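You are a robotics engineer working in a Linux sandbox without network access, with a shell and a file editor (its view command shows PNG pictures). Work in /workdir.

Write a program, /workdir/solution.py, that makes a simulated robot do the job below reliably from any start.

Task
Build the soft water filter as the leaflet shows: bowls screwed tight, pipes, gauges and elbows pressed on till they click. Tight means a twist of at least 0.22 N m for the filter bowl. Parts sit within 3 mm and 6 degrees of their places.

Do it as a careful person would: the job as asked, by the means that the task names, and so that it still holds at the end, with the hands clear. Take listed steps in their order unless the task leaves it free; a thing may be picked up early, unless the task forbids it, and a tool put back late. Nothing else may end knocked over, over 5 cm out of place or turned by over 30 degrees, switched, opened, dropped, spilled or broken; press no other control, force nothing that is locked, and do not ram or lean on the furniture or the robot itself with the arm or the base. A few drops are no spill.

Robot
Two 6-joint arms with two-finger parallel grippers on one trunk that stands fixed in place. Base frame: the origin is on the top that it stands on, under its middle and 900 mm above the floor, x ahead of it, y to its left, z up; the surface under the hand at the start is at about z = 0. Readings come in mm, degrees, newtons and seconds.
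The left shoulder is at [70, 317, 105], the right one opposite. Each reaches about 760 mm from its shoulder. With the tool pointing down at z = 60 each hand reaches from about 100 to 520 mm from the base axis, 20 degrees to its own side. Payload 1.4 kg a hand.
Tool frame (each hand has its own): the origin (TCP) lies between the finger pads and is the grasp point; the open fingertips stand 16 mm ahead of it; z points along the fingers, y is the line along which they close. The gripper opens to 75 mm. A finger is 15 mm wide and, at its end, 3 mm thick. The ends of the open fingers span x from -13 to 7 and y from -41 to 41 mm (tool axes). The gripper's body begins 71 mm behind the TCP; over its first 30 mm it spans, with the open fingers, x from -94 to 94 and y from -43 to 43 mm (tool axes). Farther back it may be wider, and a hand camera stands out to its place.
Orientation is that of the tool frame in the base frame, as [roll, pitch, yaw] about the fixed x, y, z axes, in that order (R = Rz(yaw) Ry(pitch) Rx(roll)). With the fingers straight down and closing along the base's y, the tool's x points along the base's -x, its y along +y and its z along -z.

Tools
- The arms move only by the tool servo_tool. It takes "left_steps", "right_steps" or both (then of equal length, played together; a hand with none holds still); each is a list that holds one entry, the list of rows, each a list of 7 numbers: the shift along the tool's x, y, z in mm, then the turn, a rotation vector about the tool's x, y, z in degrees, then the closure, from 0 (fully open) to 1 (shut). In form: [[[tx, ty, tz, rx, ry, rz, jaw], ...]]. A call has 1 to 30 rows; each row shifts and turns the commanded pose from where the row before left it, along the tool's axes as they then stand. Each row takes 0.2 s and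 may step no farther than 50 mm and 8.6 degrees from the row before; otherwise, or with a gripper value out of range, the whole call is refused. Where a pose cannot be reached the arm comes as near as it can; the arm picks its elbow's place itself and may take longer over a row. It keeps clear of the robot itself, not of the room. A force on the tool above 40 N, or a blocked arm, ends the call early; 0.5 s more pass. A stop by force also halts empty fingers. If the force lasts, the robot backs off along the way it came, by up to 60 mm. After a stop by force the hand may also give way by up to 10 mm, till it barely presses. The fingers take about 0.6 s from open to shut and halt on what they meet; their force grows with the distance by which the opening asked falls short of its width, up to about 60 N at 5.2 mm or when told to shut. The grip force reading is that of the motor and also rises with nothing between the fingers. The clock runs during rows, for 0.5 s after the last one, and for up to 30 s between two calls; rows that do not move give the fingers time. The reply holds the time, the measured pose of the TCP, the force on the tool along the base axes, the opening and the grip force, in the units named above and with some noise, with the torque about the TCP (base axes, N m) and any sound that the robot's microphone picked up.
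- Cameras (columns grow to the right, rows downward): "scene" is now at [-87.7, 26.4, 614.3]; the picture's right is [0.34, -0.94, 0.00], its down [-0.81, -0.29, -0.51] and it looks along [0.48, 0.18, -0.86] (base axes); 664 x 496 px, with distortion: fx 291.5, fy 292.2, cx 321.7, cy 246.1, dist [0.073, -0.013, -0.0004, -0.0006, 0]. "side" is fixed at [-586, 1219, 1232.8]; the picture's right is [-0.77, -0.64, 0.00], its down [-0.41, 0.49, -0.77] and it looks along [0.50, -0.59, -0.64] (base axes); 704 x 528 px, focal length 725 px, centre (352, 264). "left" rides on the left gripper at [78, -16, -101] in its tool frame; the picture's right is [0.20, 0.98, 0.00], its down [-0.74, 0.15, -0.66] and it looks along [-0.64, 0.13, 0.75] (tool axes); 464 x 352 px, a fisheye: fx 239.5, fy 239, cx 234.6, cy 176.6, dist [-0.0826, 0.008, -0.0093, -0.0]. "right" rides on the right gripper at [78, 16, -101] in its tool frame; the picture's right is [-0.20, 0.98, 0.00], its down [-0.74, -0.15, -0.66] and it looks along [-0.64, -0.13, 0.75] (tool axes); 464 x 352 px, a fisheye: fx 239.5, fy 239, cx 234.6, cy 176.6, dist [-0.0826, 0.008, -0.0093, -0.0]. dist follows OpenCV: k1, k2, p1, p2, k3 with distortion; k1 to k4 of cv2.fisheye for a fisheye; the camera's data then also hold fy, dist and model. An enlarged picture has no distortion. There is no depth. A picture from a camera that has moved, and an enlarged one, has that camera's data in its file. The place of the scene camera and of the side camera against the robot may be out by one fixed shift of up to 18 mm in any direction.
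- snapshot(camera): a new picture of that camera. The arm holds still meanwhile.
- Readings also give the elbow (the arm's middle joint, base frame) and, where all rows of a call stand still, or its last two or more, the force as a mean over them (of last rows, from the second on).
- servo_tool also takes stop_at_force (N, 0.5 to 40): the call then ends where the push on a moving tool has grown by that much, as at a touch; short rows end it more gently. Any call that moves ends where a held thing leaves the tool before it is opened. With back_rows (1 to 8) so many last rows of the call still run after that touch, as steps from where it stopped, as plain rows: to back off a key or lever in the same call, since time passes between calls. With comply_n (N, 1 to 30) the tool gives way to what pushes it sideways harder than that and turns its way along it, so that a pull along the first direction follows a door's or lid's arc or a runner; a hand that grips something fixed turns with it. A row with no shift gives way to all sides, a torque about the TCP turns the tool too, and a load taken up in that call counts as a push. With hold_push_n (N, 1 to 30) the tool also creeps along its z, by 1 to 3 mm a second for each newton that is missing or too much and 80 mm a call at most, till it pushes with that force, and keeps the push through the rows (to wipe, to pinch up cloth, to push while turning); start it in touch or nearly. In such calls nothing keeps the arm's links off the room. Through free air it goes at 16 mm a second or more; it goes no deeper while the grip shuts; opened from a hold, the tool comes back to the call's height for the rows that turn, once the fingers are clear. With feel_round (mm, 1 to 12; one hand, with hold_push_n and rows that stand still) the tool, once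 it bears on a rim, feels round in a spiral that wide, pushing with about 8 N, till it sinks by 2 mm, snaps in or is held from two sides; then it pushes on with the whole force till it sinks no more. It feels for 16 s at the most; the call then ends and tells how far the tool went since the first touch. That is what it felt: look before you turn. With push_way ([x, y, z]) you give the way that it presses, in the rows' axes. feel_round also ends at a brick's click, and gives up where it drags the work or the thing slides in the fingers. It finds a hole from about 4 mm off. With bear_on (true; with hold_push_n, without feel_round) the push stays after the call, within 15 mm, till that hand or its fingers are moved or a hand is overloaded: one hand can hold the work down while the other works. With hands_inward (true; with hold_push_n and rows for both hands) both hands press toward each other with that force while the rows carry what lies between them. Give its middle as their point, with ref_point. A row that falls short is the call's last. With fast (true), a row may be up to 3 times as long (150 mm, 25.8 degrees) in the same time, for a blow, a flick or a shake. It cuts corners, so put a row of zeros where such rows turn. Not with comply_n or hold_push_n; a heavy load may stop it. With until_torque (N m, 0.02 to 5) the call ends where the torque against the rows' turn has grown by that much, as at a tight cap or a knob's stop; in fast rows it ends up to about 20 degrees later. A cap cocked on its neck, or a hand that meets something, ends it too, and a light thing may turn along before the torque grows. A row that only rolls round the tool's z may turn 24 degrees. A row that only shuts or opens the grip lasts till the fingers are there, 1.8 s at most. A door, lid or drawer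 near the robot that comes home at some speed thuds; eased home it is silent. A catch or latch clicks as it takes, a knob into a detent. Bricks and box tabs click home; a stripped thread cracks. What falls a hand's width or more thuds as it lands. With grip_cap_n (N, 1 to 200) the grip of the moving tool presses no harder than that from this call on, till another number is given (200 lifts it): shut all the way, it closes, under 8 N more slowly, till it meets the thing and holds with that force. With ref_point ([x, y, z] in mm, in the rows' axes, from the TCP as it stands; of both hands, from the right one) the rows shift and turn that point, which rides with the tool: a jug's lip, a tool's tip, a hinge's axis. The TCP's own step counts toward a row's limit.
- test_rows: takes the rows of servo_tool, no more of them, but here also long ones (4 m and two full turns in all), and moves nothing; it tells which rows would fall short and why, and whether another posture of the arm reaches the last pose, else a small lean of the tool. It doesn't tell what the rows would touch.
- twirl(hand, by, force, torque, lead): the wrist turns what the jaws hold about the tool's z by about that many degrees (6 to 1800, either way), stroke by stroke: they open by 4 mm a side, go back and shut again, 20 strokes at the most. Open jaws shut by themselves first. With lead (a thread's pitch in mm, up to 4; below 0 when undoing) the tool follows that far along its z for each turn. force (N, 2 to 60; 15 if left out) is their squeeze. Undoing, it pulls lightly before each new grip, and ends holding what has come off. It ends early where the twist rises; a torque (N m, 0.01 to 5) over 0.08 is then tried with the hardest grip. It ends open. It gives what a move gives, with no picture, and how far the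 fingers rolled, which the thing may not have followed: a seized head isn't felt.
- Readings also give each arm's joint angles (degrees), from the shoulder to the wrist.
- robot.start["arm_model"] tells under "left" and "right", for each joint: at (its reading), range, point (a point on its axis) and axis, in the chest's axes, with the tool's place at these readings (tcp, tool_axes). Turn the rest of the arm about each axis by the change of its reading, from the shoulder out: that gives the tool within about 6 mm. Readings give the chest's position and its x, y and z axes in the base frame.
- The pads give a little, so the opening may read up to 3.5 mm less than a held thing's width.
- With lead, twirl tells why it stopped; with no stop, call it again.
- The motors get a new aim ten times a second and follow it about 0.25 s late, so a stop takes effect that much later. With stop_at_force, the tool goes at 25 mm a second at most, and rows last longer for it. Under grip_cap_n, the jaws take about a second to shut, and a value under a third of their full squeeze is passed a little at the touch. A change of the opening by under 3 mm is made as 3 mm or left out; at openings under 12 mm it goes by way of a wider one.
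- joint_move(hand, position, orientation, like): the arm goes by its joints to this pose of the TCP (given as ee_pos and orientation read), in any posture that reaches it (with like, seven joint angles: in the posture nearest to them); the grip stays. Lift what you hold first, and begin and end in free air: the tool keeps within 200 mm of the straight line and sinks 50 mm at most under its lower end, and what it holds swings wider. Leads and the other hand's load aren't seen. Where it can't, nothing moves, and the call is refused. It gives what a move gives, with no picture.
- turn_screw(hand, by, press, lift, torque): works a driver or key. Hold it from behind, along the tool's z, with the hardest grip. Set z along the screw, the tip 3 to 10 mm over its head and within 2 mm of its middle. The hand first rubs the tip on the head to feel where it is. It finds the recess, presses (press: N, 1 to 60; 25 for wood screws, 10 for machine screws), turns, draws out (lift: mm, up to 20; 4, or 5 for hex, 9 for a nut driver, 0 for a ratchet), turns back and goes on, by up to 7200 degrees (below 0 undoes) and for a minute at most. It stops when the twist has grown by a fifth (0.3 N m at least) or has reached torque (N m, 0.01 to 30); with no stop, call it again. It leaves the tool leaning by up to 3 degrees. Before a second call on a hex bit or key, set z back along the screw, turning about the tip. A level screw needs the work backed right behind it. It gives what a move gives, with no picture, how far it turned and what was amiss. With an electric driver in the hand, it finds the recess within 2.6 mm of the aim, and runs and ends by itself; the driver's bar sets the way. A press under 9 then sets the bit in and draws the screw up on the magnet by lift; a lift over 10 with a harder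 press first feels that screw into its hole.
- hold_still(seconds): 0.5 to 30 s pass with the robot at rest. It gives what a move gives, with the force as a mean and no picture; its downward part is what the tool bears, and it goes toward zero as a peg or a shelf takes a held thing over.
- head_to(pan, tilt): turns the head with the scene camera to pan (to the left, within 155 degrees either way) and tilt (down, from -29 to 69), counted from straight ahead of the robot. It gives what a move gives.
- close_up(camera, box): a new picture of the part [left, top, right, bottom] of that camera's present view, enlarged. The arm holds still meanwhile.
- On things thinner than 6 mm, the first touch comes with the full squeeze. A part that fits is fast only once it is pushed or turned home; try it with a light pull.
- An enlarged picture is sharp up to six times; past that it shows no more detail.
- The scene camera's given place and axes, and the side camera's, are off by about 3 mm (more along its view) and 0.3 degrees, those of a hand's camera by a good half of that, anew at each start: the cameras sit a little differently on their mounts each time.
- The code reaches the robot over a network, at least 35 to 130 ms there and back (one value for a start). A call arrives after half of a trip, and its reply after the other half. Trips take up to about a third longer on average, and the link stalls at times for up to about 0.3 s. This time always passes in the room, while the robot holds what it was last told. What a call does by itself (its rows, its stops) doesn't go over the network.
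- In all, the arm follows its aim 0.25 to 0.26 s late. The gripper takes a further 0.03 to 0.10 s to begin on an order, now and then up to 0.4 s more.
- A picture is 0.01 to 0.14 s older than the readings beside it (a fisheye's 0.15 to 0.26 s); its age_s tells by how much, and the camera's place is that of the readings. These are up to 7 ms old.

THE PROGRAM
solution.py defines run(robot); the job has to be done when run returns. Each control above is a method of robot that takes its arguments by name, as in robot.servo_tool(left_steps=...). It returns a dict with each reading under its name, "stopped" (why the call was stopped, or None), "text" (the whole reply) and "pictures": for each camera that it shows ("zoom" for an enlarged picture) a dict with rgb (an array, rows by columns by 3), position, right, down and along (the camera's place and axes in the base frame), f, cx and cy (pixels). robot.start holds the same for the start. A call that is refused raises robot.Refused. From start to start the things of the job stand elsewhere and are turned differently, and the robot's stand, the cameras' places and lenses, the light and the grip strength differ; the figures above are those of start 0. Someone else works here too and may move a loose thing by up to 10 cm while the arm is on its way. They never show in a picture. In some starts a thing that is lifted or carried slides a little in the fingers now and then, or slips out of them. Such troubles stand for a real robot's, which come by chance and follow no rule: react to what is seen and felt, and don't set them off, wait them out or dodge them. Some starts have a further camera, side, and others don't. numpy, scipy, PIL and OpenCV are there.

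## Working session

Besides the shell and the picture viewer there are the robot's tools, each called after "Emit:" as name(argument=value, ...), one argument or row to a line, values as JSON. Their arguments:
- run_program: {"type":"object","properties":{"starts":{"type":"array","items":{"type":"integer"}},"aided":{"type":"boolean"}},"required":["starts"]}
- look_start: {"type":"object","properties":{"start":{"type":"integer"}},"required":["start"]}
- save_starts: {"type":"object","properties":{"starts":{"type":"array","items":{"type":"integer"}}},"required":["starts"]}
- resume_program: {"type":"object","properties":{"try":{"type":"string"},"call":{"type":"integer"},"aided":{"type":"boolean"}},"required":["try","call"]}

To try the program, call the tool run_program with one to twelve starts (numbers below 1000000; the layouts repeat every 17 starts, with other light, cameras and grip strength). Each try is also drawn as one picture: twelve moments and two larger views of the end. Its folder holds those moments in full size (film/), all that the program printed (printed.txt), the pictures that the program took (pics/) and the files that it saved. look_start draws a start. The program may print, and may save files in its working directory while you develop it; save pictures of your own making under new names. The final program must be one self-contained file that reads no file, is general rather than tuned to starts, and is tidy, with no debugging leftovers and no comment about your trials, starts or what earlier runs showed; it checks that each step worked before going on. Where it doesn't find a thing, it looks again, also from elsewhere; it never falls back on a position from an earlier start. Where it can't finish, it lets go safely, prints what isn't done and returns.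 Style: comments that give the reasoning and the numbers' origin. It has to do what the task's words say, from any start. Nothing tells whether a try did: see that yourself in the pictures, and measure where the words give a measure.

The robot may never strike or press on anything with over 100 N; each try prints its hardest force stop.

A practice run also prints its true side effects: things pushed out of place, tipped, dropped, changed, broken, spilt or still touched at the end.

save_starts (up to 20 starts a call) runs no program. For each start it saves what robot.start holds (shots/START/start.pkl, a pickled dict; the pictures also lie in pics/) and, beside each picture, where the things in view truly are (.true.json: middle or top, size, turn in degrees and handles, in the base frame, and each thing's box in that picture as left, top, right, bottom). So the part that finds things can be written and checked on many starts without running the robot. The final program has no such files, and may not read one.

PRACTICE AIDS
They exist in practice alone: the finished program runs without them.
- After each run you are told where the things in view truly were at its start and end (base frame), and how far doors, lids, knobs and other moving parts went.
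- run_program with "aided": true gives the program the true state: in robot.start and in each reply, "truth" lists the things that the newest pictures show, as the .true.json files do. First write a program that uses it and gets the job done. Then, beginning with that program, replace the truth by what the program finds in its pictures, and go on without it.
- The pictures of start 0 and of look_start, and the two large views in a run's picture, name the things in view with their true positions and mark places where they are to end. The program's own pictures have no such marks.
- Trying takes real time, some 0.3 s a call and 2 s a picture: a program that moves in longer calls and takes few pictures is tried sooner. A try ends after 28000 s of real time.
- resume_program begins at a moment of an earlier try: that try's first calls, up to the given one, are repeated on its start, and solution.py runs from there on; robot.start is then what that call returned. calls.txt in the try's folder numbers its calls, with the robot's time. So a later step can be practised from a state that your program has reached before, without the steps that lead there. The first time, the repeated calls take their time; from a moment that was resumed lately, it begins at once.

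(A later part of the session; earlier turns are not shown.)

```bash
cd /workdir && cat dev/src/g_steps.py
```

```text
# ---------------------------------------------------------------------------
# The work
# ---------------------------------------------------------------------------

class Builder:
    HOVER = 14.0  # the fingertips or the carried mouth stay this far over things until they are seen close up
    ATTEMPTS = 10  # for each seat

    def __init__(self, robot):
        self.robot, self.bench = robot, Bench(robot)

    # ----- getting about

    def travel(self, arm, goal):
        """Takes the hand to a pose (or as near as it gets), with the other hand out of the way."""
        for other in self.bench.arms:
            if other is not arm:
                self.park(other)
        arm.parked = False
        self.go(arm, arm.nearest(goal, None, 0.3, 1.5))

    def go(self, arm, joints):
        arm.follow(Space(self.bench, arm).route(joints), speed=30, pause=3, free=True)

    def park(self, arm):
        """Folds the arm high over its own foot, turned a little outward."""
        if not arm.parked:
            yaw = 35 * np.sign(arm.base[1])
            joints = arm.nearest(hand_pose(arm.base + turn(yaw * UP) @ (220, 0, 200), yaw, 12), None, 0.3, 3)
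            if self.bench.block is None:
                arm.move(raised(arm.tool, max(0, 200 - arm.tool[2, 3])))
                arm.follow([joints])
            else:
                self.go(arm, joints)
            arm.parked = True

    def look_from(self, arm, point, height, swing=0, pitch=15):
        """Puts the hand over a point, swung from the heading in which the arm points."""
        self.travel(arm, hand_pose((*point[:2], self.bench.board + height), heading(point - arm.base) + swing, pitch))

    def over(self, tool, part, gap=HOVER):
        """The tool's pose raised till the fingertips, 16 mm ahead, are a gap over the part."""
        top = part.top
        if any(seat.part is part for seat in self.bench.seats):  # a ring lies lower than the spigot
            top = max(top, self.bench.block[2, 3] + BLOCK.SPIGOT_HEIGHT)
        return raised(tool, top + gap + 16 - tool[2, 3])

    # ----- taking stock

    def locate_block(self):
        bench = self.bench
        pan, down = self.robot.start["head pan, tilt"]
        for head in (None, (pan + 25, down), (pan - 25, down), (pan - 55, down), (pan, down - 15)):
            if head:
                self.robot.head_to(pan=head[0], tilt=head[1])
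            seen = bench.find_block()
            if seen is not None:
                return bench.anchor(seen)
        raise Trouble("the filter block is not to be seen")

    def calibrate(self, arm):
        """Learns the camera's place from the fingertips, and the arm's errors from the block."""
        bench, good = self.bench, 0
        nearer = unit((arm.base - bench.block[:3, 3]) * (1, 1, 0))
        far = np.linalg.norm((arm.base - bench.block[:3, 3])[:2])
        point = bench.block[:3, 3] + nearer * max(20, far - 400)
        for height, swing, pitch in ((170, 0, 20), (140, 35, 12), (130, -35, 12), (130, 0, 35), (150, 0, 25)):
            self.look_from(arm, point, height, swing, pitch)
            picture = arm.picture()
            if not good:
                arm.find_mount()
                arm.balance = white_balance(View(picture, arm.tool @ arm.mount), bench.block, bench.bodies(BLOCK))
            good += bench.sight_block(arm, arm.views([picture])[0]).good
            if good == 4:
                return
        if good < 2:
            raise Trouble(f"the {arm.side} hand's camera does not find the block")

    def search(self, kinds):
        """Looks for missing parts: from the head, and then with the hands from all over the bench."""
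        bench = self.bench
        for arm in bench.arms:
            self.park(arm)
        bench.scan_scene(kinds)
        for swing in (0, 40, -40):
            for y in (330, -330, 120, -120):
                if not any(map(bench.missing, kinds)):
                    return
                point = bench.block[:3, 3] + (-70, y, 0)
                arm = min(bench.arms, key=lambda arm: np.linalg.norm(arm.base - point))
                self.look_from(arm, point, 170, swing, 10)
                bench.detect(arm.views([arm.picture()]), kinds)

    def prepare(self):
        bench = self.bench
        for arm in bench.arms:
            self.park(arm)
        self.locate_block()
        bench.scan_scene()
        for arm in bench.arms[::-1]:
            self.calibrate(arm)
        if any(map(bench.missing, SHAPES)):
            self.search(SHAPES)
        bench.mark_area()

    # ----- picking

    def plan(self, parts, seat):
        """The cheapest way to take one of the parts to the seat."""
        bench, plans = self.bench, []
        period, target = SHAPES[seat.kind].period, bench.place_of(seat)
        for arm in bench.arms:
            around_seat, around_parts = Space(bench, arm, seat.part), [Space(bench, arm, part) for part in parts]
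            for grip in grips(seat.kind):
                places = around_seat.options(target, period, grip.over @ grip.frame, (grip.width + 10, grip.width),
                                             max(12, seat.entry + 4), seat.force, grip.mouth)
                for part, space in zip(parts, around_parts) if places else ():
                    picks = space.options(part.frame, period, grip.frame, (grip.width + 14, grip.width), 12)
                    plans += [Plan(arm, part, grip, pick, place) for pick in picks for place in places]
        if not plans:
            raise Trouble(f"no hand can take the {seat.kind} to its place")
        return min(plans, key=lambda plan: plan.cost)

    def inspect(self, arm, part, shift):
        """Measures a loose part from close by. One that stands on the board also corrects the arm."""
        bench = self.bench
        spin = 8 if part.shape.period else 0.01
        leeway = spread(shift, 0.8, 0.5, spin) if part.upright else spread(shift, shift, 3, spin)
        view = bench.close_view(arm, part, 8 + 2 * shift)
        fit = Fit([view], part.shape, part.frame, leeway + arm.doubt(part.frame[:3, 3]), bench.bodies(part))
        trace("  inspect", part.kind, difference(fit.frame, part.frame), fit.frame[:3, 3], fit)
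        if fit.quality < 0.4:
            bench.forget(part)
            raise Trouble(f"the {part.kind} is not where it was")
        seen = inverse(arm.tool) @ fit.frame
        arm.learn(fit, part.frame, leeway)
        part.frame = level(arm.tool @ seen) if part.upright else arm.tool @ seen

    def pick(self, plan):
        bench, arm, part, grip = self.bench, plan.arm, plan.part, plan.grip
        part.frame = plan.pick.tool @ inverse(grip.frame)
        self.travel(arm, self.over(plan.pick.tool, part))
        arm.set_fingers(grip.width + 16)
        bench.sight_block(arm)
        self.inspect(arm, part, 4)
        arm.settle(self.over(part.frame @ grip.frame, part, 2), 2)
        self.inspect(arm, part, 1.5)
        arm.settle(raised(part.frame @ grip.frame, grip.sink), 1)
        if grip.sink:
            arm.move(raised(part.frame @ grip.frame, -grip.sink), 5)
        self.grasp(arm, grip)
        arm.part, arm.held = part, inverse(arm.tool) @ part.frame
        self.see_held(arm)

    def grasp(self, arm, grip):
        arm.set_fingers(0, grip.force)
        trace("  gripped", arm.width, arm.reading[arm.side + "_grasp_force"])
        if not grip.fits(arm.width):
            raise Trouble("the fingers have missed")

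    def see_held(self, arm):
        """Measures how the part sits in the fingers.

        A small swivel hardly shows, so the part is taken to sit as it did, unless the
        picture clearly tells that it has slid.
        """
        part = arm.part
        part.frame = arm.tool @ arm.held
        view = self.bench.close_view(arm, part, 12)
        bodies = finger_solids(arm.tool, arm.width + 1) + [(self.bench.block, BLOCK.solids)]
        guess = arm.tool @ arm.held
        fit = Fit([view], part.shape, guess, arm.slack(1.2, 4 if part.kind == "ring" else 0.6), bodies)
        if fit.support < 0.9:
            slid = Fit([view], part.shape, guess, arm.slack(5, 10), bodies)
            trace("  slid?", part.kind, difference(slid.frame, guess), slid, fit.support)
            fit = slid if slid.support > fit.support + 0.08 else fit
        trace("  held", part.kind, difference(fit.frame, guess), (inverse(arm.tool) @ fit.frame)[:3, 3], fit)
        if fit.support < 0.5:
            raise Trouble(f"the {part.kind} does not show in the fingers")
        arm.held = inverse(arm.tool) @ fit.frame

    def release(self, arm):
        if arm.part:
            arm.part.frame = arm.tool @ arm.held
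        arm.part = arm.held = None
        arm.set_fingers(arm.width + 13)

    # ----- setting on

    def seated_tool(self, seat):
        """The pose of the hand, turned about as planned, at which what it holds is on the seat."""
        plan = seat.plan
        tools = [spun(self.bench.place_of(seat), spin) @ plan.grip.over @ inverse(plan.arm.held)
                 for spin in range(0, 360, plan.part.shape.period or 1)]
        return max(tools, key=lambda tool: np.trace(tool[:3, :3].T @ plan.place.tool[:3, :3]))

    def aim(self, seat, height):
        """Brings the held part to a height over its seat, looking till it is there."""
        arm = seat.plan.arm
        for looks in range(4):
            self.bench.sight_block(arm)
            self.see_held(arm)
            goal = self.seated_tool(seat)
            offset = (arm.tool @ arm.held - raised(goal, height) @ arm.held)[:3, 3]
            trace("  offset", offset)
            if np.linalg.norm(offset[:2]) < 0.7 + 0.25 * looks and abs(offset[2]) < 3:
                break
            arm.settle(raised(goal, height))
        return goal

    def lower(self, seat, entry, end):
        """Lowers the held part past the entry of a guide. Where it bears on the rim, tries beside."""
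        arm = seat.plan.arm
        # The chamfers catch from about 1.5 mm off.
        for beside in np.vstack([np.zeros((2, 3)), 1.5 * circle(4)]):
            goal = self.aim(seat, entry + 3)
            aside = nudged(goal, np.r_[beside, 0, 0, 0])
            if beside.any():
                arm.settle(raised(aside, entry + 2))
            # Aiming 7 mm too low presses with 5 N, under which the hand sinks by 2 mm.
            arm.move(raised(aside, entry - 7), 5)
            height = (arm.tool - goal)[2, 3]
            trace("  entered", entry, height, arm.reading[arm.side + "_force"])
            if height < entry - 4:
                arm.move(raised(goal, end), 8)
                height = (arm.tool - goal)[2, 3]
                trace("  lowered", end, (arm.tool @ arm.held - goal @ arm.held)[:3, 3], arm.reading[arm.side + "_force"])
                if height < end + 4:
                    return goal
            arm.settle(raised(goal, entry + 3), 2)
        raise Trouble(f"the {seat.kind} does not go on")

    def set_on(self, seat):
        """Carries the held part to its seat, sets it on and makes it fast as far as one grip does."""
        plan, arm = seat.plan, seat.plan.arm
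        arm.move(raised(arm.tool, 20))
        self.travel(arm, raised(self.seated_tool(seat), seat.entry + self.HOVER))
        if seat.kind == "ring":
            goal = self.aim(seat, seat.entry + 3)
            arm.move(goal, 5)
            trace("  lowered", (arm.tool @ arm.held - goal @ arm.held)[:3, 3])
        elif seat.kind == "bowl":
            self.lower(seat, seat.entry, THREAD + 3)
            goal = self.aim(seat, THREAD + 3)
        else:
            goal = self.lower(seat, seat.entry, 0)
        seat.part, arm.part = arm.part, None
        seat.part.frame = self.bench.place_of(seat)
        if seat.kind == "bowl":
            seat.part.frame = raised(seat.part.frame, THREAD)
            arm.move(raised(goal, THREAD - 1), 5, 2)
            self.stroke(seat, raised(goal, THREAD - 1))
        elif seat.force:
            self.press(seat, goal)
        self.release(arm)
        arm.move(self.over(arm.tool, seat.part))

    # ----- making fast

    def press(self, seat, goal):
        """Pushes harder step by step till the part clicks."""
        arm = seat.plan.arm
        clicks = arm.clicks
        for force in range(8, seat.force + 1, 4):
            arm.move(goal, 5, force)
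            trace("  pressed", force, (arm.tool @ arm.held - goal @ arm.held)[:3, 3], arm.reading[arm.side + "_force"], arm.width)
            seat.fast = arm.clicks > clicks
            if seat.fast:
                break
        arm.move(goal, 5)

    def press_again(self, seat):
        """Takes a new grip on a part that has righted itself on its nipples, and presses."""
        plan, arm = seat.plan, seat.plan.arm
        arm.set_fingers(plan.grip.width + 12)
        arm.settle(raised(plan.place.tool, 2), 1)
        self.grasp(arm, plan.grip)
        arm.held = inverse(plan.grip.frame)
        self.press(seat, plan.place.tool)
        self.release(arm)
        arm.move(self.over(arm.tool, seat.part))

    def circling(self, seat, tool):
        """The poses, 5 degrees apart, through which the hand can go clockwise round the seat."""
        arm, axis, tools = seat.plan.arm, self.bench.place_of(seat), []
        space = Space(self.bench, arm, seat.part)
        for angle in range(5, 161, 5):
            turned = spun(axis, -angle) @ inverse(axis) @ tool
            if not space.option(turned, (SCREW_GRIP.width + 13, SCREW_GRIP.width), 5):
                break
            tools.append(turned)
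        return tools

    def stroke(self, seat, start):
        """Turns the gripped bowl on, pressing lightly, till the wrist's way ends or it is tight.

        Once the bowl meets the ring, the twist grows by 0.012 N m a degree. The reading includes
        the wrist's friction, so 0.33 N m are asked beyond what it reads while the bowl runs free.
        """
        arm, tools = seat.plan.arm, self.circling(seat, start)
        while tools and not seat.fast:
            free = np.median([0.08] + seat.twists)
            count = 1 if arm.twist > free + 0.08 else 3
            path = [arm.joints]
            for tool in tools[:count]:
                path.append(arm.nearest(tool, path[-1]))
            arm.follow(path[1:], 25, arm.stretch(path[-1], 3, arm.held[:3, 3]), pause=1)
            tools = tools[count:]
            if seat.part.frame[2, 3] > self.bench.place_of(seat)[2, 3] + 2.5:
                seat.twists.append(arm.twist)
            seat.fast = arm.twist > free + 0.33
            trace("  twist", len(tools), arm.twist, free, (arm.tool - start)[2, 3], arm.width, level=1 if arm.twist > free + 0.08 else 2)
        arm.move(arm.tool, 5)

    def screw(self, seat):
        """Takes a new grip on the bowl, as far anticlockwise as pays, and turns it on."""
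        arm, axis = seat.plan.arm, self.bench.place_of(seat)
        upright = pose((*axis[:2, 3], seat.part.frame[2, 3]), turn(heading(axis[:3, 3] - arm.base) * UP))
        starts = [spun(upright, angle) @ SCREW_GRIP.frame for angle in (80, 60, 40, 20)]
        start = max(starts, key=lambda tool: len(self.circling(seat, tool)))
        arm.set_fingers(SCREW_GRIP.width + 14)
        if arm.tool[2, 3] < start[2, 3] + 10:  # still round the bowl
            path = [arm.joints]
            for tool in self.circling(seat, raised(start, 2))[::-1]:
                if difference(tool, arm.tool)[5] > 0:
                    path.append(arm.nearest(tool, path[-1]))
            arm.follow(path, 35, pause=0)
        else:
            self.travel(arm, self.over(start, seat.part))
        arm.settle(start, 1)
        self.grasp(arm, SCREW_GRIP)
        arm.held = inverse(SCREW_GRIP.frame)
        self.stroke(seat, start)
        self.release(arm)

    def flatten(self, seat):
        """Presses a ring that hangs askew down its neck, with a fingertip on either side."""
        bench, arm, ring = self.bench, seat.plan.arm, seat.part
        space, options = Space(bench, arm, ring), []
        for pitch in (0, 8, 15, 22, 30, 38):
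            options += space.options(bench.place_of(seat), 0, Grip(4, 2, 0, pitch, 51).frame, (51, 51), 20)
        if not options:
            raise Trouble("the ring cannot be pressed down")
        uphill = unit(-ring.frame[:2, 2])
        tool = min(options, key=lambda option: option.cost - 8 * abs(option.tool[:2, 1] @ uphill)).tool
        arm.set_fingers(51)
        self.travel(arm, self.over(tool, ring))
        bench.sight_block(arm)
        arm.settle(self.over(tool, ring, 0), 1)
        arm.move(tool, 5, 2)
        trace("  flattened", (arm.tool - tool)[:3, 3], arm.reading[arm.side + "_force"])
        arm.move(self.over(tool, ring))

    def review(self, seat):
        """Measures the part on its seat. Gives its height over it; one that is off it is loose again."""
        bench, arm, part = self.bench, seat.plan.arm, seat.part
        place = bench.place_of(seat)
        bench.sight_block(arm)
        view, bodies = bench.close_view(arm, part, 14), bench.bodies(part)
        fit = Fit([view], part.shape, part.frame, spread(1, 1.5, 1.5, 3), bodies)
        if fit.support < 0.75:
            askew = Fit([view], part.shape, raised(part.frame, 4), spread(3, 4, 8, 5), bodies)
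            trace("  askew?", (askew.frame - place)[:3, 3], tilt(askew.frame), askew, fit.support)
            fit = askew if askew.support > fit.support + 0.05 else fit
        offset = (fit.frame - place)[:3, 3]
        trace("  review", offset, tilt(fit.frame), heading(fit.frame[:3, 0]) - heading(place[:3, 0]), fit)
        part.frame = fit.frame
        if fit.support < 0.5 and not seat.fast:
            bench.forget(part)
            raise Trouble(f"the {part.kind} does not show on its seat")
        if np.linalg.norm(offset[:2]) > (6 if part.kind == "ring" else 3.5) and not seat.fast:
            seat.part, part.upright = None, False
            raise Trouble(f"the {part.kind} is beside its seat")
        return offset[2]

    def complete(self, seat):
        """Takes up the work on a seat from whatever state it is in."""
        bench = self.bench
        if not seat.part:
            if not any(arm.part for arm in bench.arms):
                if any(map(bench.missing, SHAPES)):
                    self.search(SHAPES)
                seat.plan = plan = self.plan(bench.loose(seat.kind), seat)
                trace("SEAT", seat.name, plan.arm.side, plan.part.frame[:3, 3], "pitch", plan.grip.pitch, "yaw", heading(plan.pick.tool[:3, 1]) - 90, heading(plan.place.tool[:3, 1]) - 90, "cost", plan.grip.cost, plan.pick.cost, plan.place.cost)
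                self.pick(plan)
            self.set_on(seat)
        else:
            self.travel(seat.plan.arm, self.over(seat.plan.place.tool, seat.part))
        for _ in range(16 if seat.kind == "bowl" else 3):
            height = self.review(seat)
            seated = height < 2.2 and tilt(seat.part.frame) < 4.5
            if seat.kind == "bowl":
                seat.done = seat.fast = seat.fast and seated
            else:
                seat.done = seat.fast if seat.force else seated
            if seat.done:
                seat.plan.arm.move(self.over(seat.plan.arm.tool, seat.part))
                return
            if seat.kind == "bowl":
                self.screw(seat)
            elif seat.kind == "ring":
                self.flatten(seat)
            elif seat.force:
                self.press_again(seat)
            else:
                break
        seat.part.upright, seat.part = False, None
        raise Trouble(f"the {seat.name} does not sit as it should")

    # ----- the whole job

    def recover(self, seat):
        """After trouble, a hand that has lost its part opens, and an empty one draws back."""
        for arm in self.bench.arms:
            if arm.part and not seat.plan.grip.fits(arm.width):
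                self.bench.forget(arm.part)
                arm.part = None
            if not arm.part and not arm.parked:
                self.release(arm)
                arm.move(raised(arm.tool, 40))

    def build(self):
        self.prepare()
        for seat in self.bench.seats:
            checkpoint(self, seat.name)
            for _ in range(self.ATTEMPTS):
                try:
                    self.recover(seat)  if _ else None
                    self.complete(seat)
                    break
                except Trouble as trouble:
                    print(f"{seat.name}: {trouble}")
            else:
                break
        for arm in self.bench.arms:
            self.park(arm)


def run(robot):
    builder = Builder(robot)
    try:
        builder.build()
    except Trouble as trouble:
        print(trouble)
    undone = [seat.name for seat in builder.bench.seats if not seat.done]
    print("Not done: " + ", ".join(undone) if undone else "The filter is built.")
```

```bash
cd /workdir && ls dev && cat dev/b.sh dev/wrap.py dev/e8.py dev/sub.py dev/tr.sh dev/t28.py dev/lib.py; cat dev/sh.py; ls; ls runs 2>/dev/null | tail -30
```

```text
__pycache__
_all.py
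b.sh
ba.pkl
ba.py
ba2.pkl
ba2.py
ba3.py
base.py
dims.py
e1.py
e2.py
e3.py
e4.py
e5.py
e6.py
e7.py
e8.py
e9.py
err1.pkl
err1.py
err2.py
err3.py
foot.pkl
g_old.txt
kin.py
lag.pkl
lg.py
lib.py
mont.py
sh.py
src
src_ctx3
src_ctx4
sub.py
t1.py
t10.py
t11.py
t12.py
t13.py
t14.py
t15.py
t16.py
t17.py
t18.py
t19.py
t2.py
t20.py
t21.py
t22.py
t23.py
t24.py
t25.py
t26.py
t27.py
t28.py
t29.py
t3.py
t30.py
t4.py
t5.py
t6.py
t7.py
t8.py
t9.py
tools.py
tr.sh
wrap.py
x1.py
x2.py
x3.py
x4.py
x5.py
#!/bin/bash
cd /workdir/dev; cat src/*.py wrap.py $1 > ../solution.py; python3 -m py_compile ../solution.py

# ---- dev wrapper
import pickle, time, traceback
np.set_printoptions(precision=1,suppress=True,linewidth=220)
Fit.__str__=lambda f:'s%.2f c%.2f v%.2f q%.2f n%d'%(f.support,f.colour,f.seen,f.quality,f.count)
TR=[]; CUR=[None]; LEVEL=[1]
def trace(*a,level=1):
    R=CUR[0]; s=' '.join('%.1f'%x if isinstance(x,(float,np.floating)) and abs(x)>=1 else '%.2f'%x if isinstance(x,(float,np.floating)) else str(x) for x in a)
    if R is None:
        if level<=LEVEL[0]: print(s)
        return
    TR.append(('%4d '%(len(R.log)-1))+('~' if level>1 else ' ')+s)
    for x in a:
        if isinstance(x,Fit): R.fits.append((len(R.log)-1,s,[(R.index.get(id(v.picture)),v.frame) for v in x.views],next((k for k,v in SHAPES.items() if v is x.shape),'block' if x.shape is BLOCK else 'tips'),x.frame,x.guess,x.prior,[(fr,next((k for k,v in ALLSOL().items() if v is so),'palm')) for fr,so in x.bodies]))
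def ALLSOL(): return {**{k:v.solids for k,v in SHAPES.items()},'block':BLOCK.solids,'finger':FINGER_SOLIDS}
_init=Fit.__init__
def _finit(s,views,shape,guess,covariance,*a,**k): s.guess,s.prior=guess,covariance; _init(s,views,shape,guess,covariance,*a,**k)
Fit.__init__=_finit
class Logger:
    def __init__(s,robot): s._r=robot; s.start=robot.start; s.Refused=robot.Refused; s.log=[('start',{},robot.start,{})]; s.fits=[]; s.index={}; CUR[0]=s
    def __getattr__(s,name):
        def f(**k):
            r=getattr(s._r,name)(**k); s.log.append((name,k,r,{}))
            for c,p in r.get('pictures',{}).items(): s.index[id(p)]=(len(s.log)-1,c)
            extra=[l for l in r['text'].split('\n') if not l.startswith(('left_','right_','chest','head pan','clock','left joints','right joints')) and 'times; it has' not in l and l!='taken']
            if extra or r.get('stopped'): trace('   !',name,r.get('stopped'),extra)
            return r
        return f
    def note(s,**k): s.log[-1][3].update(k)
    def save(s):
        for e in s.log:
            for p in e[2].get('pictures',{}).values():
                if 'rgb' in p: p['png']=cv2.imencode('.jpg',p.pop('rgb'),[cv2.IMWRITE_JPEG_QUALITY,97,cv2.IMWRITE_JPEG_SAMPLING_FACTOR,cv2.IMWRITE_JPEG_SAMPLING_FACTOR_444])[1]
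        pickle.dump(s.log,open('log.pkl','wb')); pickle.dump(s.fits,open('fits.pkl','wb')); open('trace.txt','w').write('\n'.join(TR)+'\n')
_print=print
def print(*a):
    _print(*a)
    if CUR[0]: trace('#',*a)
_run=globals().get('run')
def run(robot):
    R=Logger(robot); t=time.process_time()
    try: (globals().get('main') or _run)(R)
    except Exception: traceback.print_exc(); trace(traceback.format_exc())
    _print('cpu %.0f'%(time.process_time()-t)); R.save()
import io
def _named(): return {**{'s_'+k:v for k,v in SHAPES.items()},'BLOCK':BLOCK}
def checkpoint(B,tag,*extra):
    R=CUR[0]; ids={id(v):k for k,v in _named().items()}; ids[id(R)]='robot'; ids[id(R.start)]='start'
    ids.update({id(v):'c_'+k for k,v in globals().items() if isinstance(v,type) and v.__module__==__name__})
    class P(pickle.Pickler):
        def persistent_id(s,o): return ids.get(id(o)) or ('img' if isinstance(o,np.ndarray) and o.size>100000 and o.ndim==3 else None)
    n=len(R.log)-1+getattr(R,'_first',0) if '_first' in R.__dict__ else len(R.log)-1
    P(open('ck_%s.pkl'%tag.replace(' ','_'),'wb')).dump((n,B,*extra)); trace('  checkpoint',tag,n)
def restore(R,run,tag):
    import glob
    class U(pickle.Unpickler):
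        def persistent_load(s,k): return R if k=='robot' else R.start if k=='start' else np.zeros((352,464,3),np.uint8) if k=='img' else globals()[k[2:]] if k[:2]=='c_' else _named()[k]
    o=U(open(glob.glob('/workdir/runs/%s/ck_%s.pkl'%(run,tag.replace(' ','_')))[0],'rb')).load(); R._first=o[0]; return o[1] if len(o)==2 else o[1:]
Builder.ATTEMPTS=4
def sub(p,*pairs):
    p='/workdir/dev/'+('src/' if p[1]=='_' else '')+p; s=open(p).read()
    for a,b in zip(pairs[::2],pairs[1::2]):
        assert s.count(a)==1,(p,a,s.count(a)); s=s.replace(a,b)
    open(p,'w').write(s)
#!/bin/bash
# tr.sh RUN START [from] [to]
f=$(ls -d /workdir/runs/$(printf %03d $1)_start$2)/trace.txt
grep -v '^ *[0-9]* ~' $f | awk -v a=${3:-0} -v b=${4:-99999} '($1+0>=a && $1+0<=b) || $1+0==0' | cut -c1-200
from lib import *
from multiprocessing import Pool
class Rb: pass
KIND={'sealing ring':'ring','filter bowl':'bowl','pressure gauge':'gauge'}
def layout(st,seed=None):
    R=Rb(); R.start=pickle.load(open(f'/workdir/shots/{st}/start.pkl','rb')); B=Builder(R); b=B.bench
    T0=truth(0,'side') if 0 else None
    t=[x for x in truth(st) if x['name']=='filter block'][0]; blk=pose((*t['centre'][:2],39),turn((t['yaw']+90)*UP)); b.anchor(blk)
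    for k,x,y,z,a in [('ring',340,-155,16,0),('ring',340,-240,16,0),('ring',440,-240,16,0),('resin cartridge',350,395,9,0),('sediment cartridge',350,480,9,0),('carbon cartridge',350,565,9,0),('bowl',445,395,9,0),('bowl',445,480,9,0),('bowl',445,565,9,0),('link pipe',250,402,9,0),('link pipe',440,-150,9,0),('gauge',250,480,9,0),('gauge',250,-160,9,0),('inlet elbow',250,557,9,0),('outlet elbow',250,-238,9,180)]:
        b.parts.append(Part(k,blk@pose((x-335,y-180,z-39),turn(a*UP))))
        if k=='ring': b.racks.append(raised(b.parts[-1].frame,-7)@pose(rotation=turn(90*UP*0)))
    for a in b.arms:
        if seed is not None: a.errors[:15]=np.random.default_rng(seed*100+st).normal(0,1,15)*a.PRIOR[:15]*np.r_[[1]*9,.3,.3,.3,1,1,1]
        yaw=35*np.sign(a.base[1]); a.joints=a.nearest(hand_pose(a.base+turn(yaw*UP)@(220,0,200),yaw,12),None,.3,3)
    b.mark_area(); return B
def job(a):
    st,seed=a; B=layout(st,seed); b=B.bench; o=[]
    for seat in b.seats:
        try: p=B.plan(b.loose(seat.kind),seat)
        except Trouble: o.append('%13s'%'NONE'); seat.part=b.loose(seat.kind)[0]; seat.part.frame=b.place_of(seat); continue
        S=Space(b,p.arm,p.part); oh=S.overhang(hand_solids(p.pick.tool,p.grip.width+16))
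        o.append('%s%2d %.1f %.1f %2.0f'%(p.arm.side[0],p.grip.pitch,p.pick.cost,p.place.cost,oh))
        seat.part=p.part; p.part.frame=b.place_of(seat)
    return '%2d %s %s '%(st,seed,b.block[:2,3])+'|'.join(o)
if __name__=='__main__':
    with Pool(8) as P:
        for r in P.imap(job,[(s,k) for s in eval(sys.argv[1]) for k in eval(sys.argv[2])]): print(r)
import glob,pickle,time,sys,json
_src=''.join(open(f).read() for f in sorted(glob.glob('/workdir/dev/src/*.py')))+open('/workdir/dev/wrap.py').read()
open('/workdir/dev/_all.py','w').write(_src)
exec(compile(_src,'/workdir/dev/_all.py','exec'))
from mont import mont
def folder(run,start='*'): return glob.glob(f'/workdir/runs/{run:03d}_start{start}')[0]
def rgb(p):
    if 'rgb' not in p: p['rgb']=cv2.imdecode(p['png'],1)
    return p
def load(run,start='*'): return pickle.load(open(folder(run,start)+'/log.pkl','rb'))
def pics(run,start='*'):
    L=load(run,start); out=[]
    for i,e in enumerate(L):
        n,k,r=e[:3]
        if 'left_ee_pos' in r: last=r
        for c,p in r.get('pictures',{}).items():
            p=rgb(dict(p)); p['cam']=k.get('camera',c); p['call']=i; p['last']=last; out.append(p)
    return out,L
def readtool(p,h=None):
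    from scipy.spatial.transform import Rotation as Rot
    h=h or p['cam']; return pose(p['last'][h+'_ee_pos'],Rot.from_euler('xyz',p['last'][h+'_orientation'],degrees=True).as_matrix())
def show(fits,vi=0,crop=True,size=460,view=None,text=None):
    fits=fits if isinstance(fits,list) else [fits]; v=view or fits[0].views[vi]; im=v.picture['rgb'][...,::-1].copy(); U=[]
    for f in fits:
        eye=v.frame[:3,3]; rows=f.shape.outline(apply(inverse(f.frame),eye)); X=apply(f.frame,rows[:,:3]); hid=hidden(eye,X,f.bodies); U+=list(zip(v.project(X),hid))
    P=np.array([u for u,_ in U]); H,W=im.shape[:2]; x0=y0=0; s=size/max(H,W)
    if crop:
        lo=np.clip(P.min(0),0,[W,H]);hi=np.clip(P.max(0),0,[W,H]); c=(lo+hi)/2; r=min(max((hi-lo).max()*.7,10),max(H,W)/2); x0,y0=c-r; s=size/(2*r)
    M=np.array([[s,0,-x0*s],[0,s,-y0*s]]); im=cv2.warpAffine(im,M,(size,size if crop else int(H*s)),flags=cv2.INTER_CUBIC)
    for u,hid in U:
        if np.abs(u).max()<5000: cv2.circle(im,(int((u[0]-x0)*s*16),int((u[1]-y0)*s*16)),14,(0,0,255) if hid else (0,255,255),-1,cv2.LINE_AA,4)
    cv2.putText(im,text or str(fits[0]),(3,im.shape[0]-6),0,.45,(255,255,0),1)
    return im
def truth(st,cam='scene'):
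    d=json.load(open(glob.glob(f'/workdir/shots/{st}/**/*{cam}*.true.json',recursive=True)[0])); return d if isinstance(d,list) else d['things']
class Rec: pass
def fits(run,start='*',L=None):
    L=L or load(run,start); out=[]; S={**ALLSOL(),'palm':BODY_SOLIDS[:1]}
    for call,s,vs,kind,fr,guess,prior,bod in pickle.load(open(folder(run,start)+'/fits.pkl','rb')):
        r=Rec(); r.call,r.text,r.kind,r.frame,r.guess,r.prior=call,s,kind,fr,guess,prior; r.shape={**SHAPES,'block':BLOCK,'tips':FINGERTIPS}[kind]; r.bodies=[(f,S[k]) for f,k in bod]; r.vs=vs; r.L=L; out.append(r)
    return out
Rec.views=property(lambda r:[View(rgb(r.L[i[0]][2]['pictures'][i[1]]),f) for i,f in r.vs])
# python3 sh.py RUN START call call ... : overlays of the traced fits at those calls (or plain pictures)
from lib import *
run,st=int(sys.argv[1]),sys.argv[2]; L=load(run,st); F=fits(run,st,L); ims=[]
for c in sys.argv[3:]:
    plain=c.endswith('p'); c=int(c.rstrip('p')); G=[] if plain else [f for f in F if f.call==c][-6:]
    for f in G: ims.append(show(f,text='%d %s %s'%(c,f.kind[:8],f.text[-30:]),size=440))
    if not G:
        for p in L[c][2].get('pictures',{}).values():
            im=rgb(p)['rgb'][...,::-1]; im=cv2.resize(im,(440,int(440*im.shape[0]/im.shape[1]))); cv2.putText(im,str(c),(3,14),0,.5,(255,255,0),1); ims.append(im)
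mont(ims,'/workdir/m.png',4)
__pycache__
dev
m.png
m1.png
m2.png
pics
runs
shots
solution.py
start0
009_start13
009_start8
010_start3
011_start3
012_start3
013_start3
014_start3
015_start3
016_start3
017_start3
018_start3
019_start3
020_start20
020_start21
020_start22
020_start23
021_start20
022_start20
023_start24
023_start25
023_start26
023_start27
023_start28
023_start29
023_start30
023_start31
023_start32
023_start33
024_start0
025_start0
```

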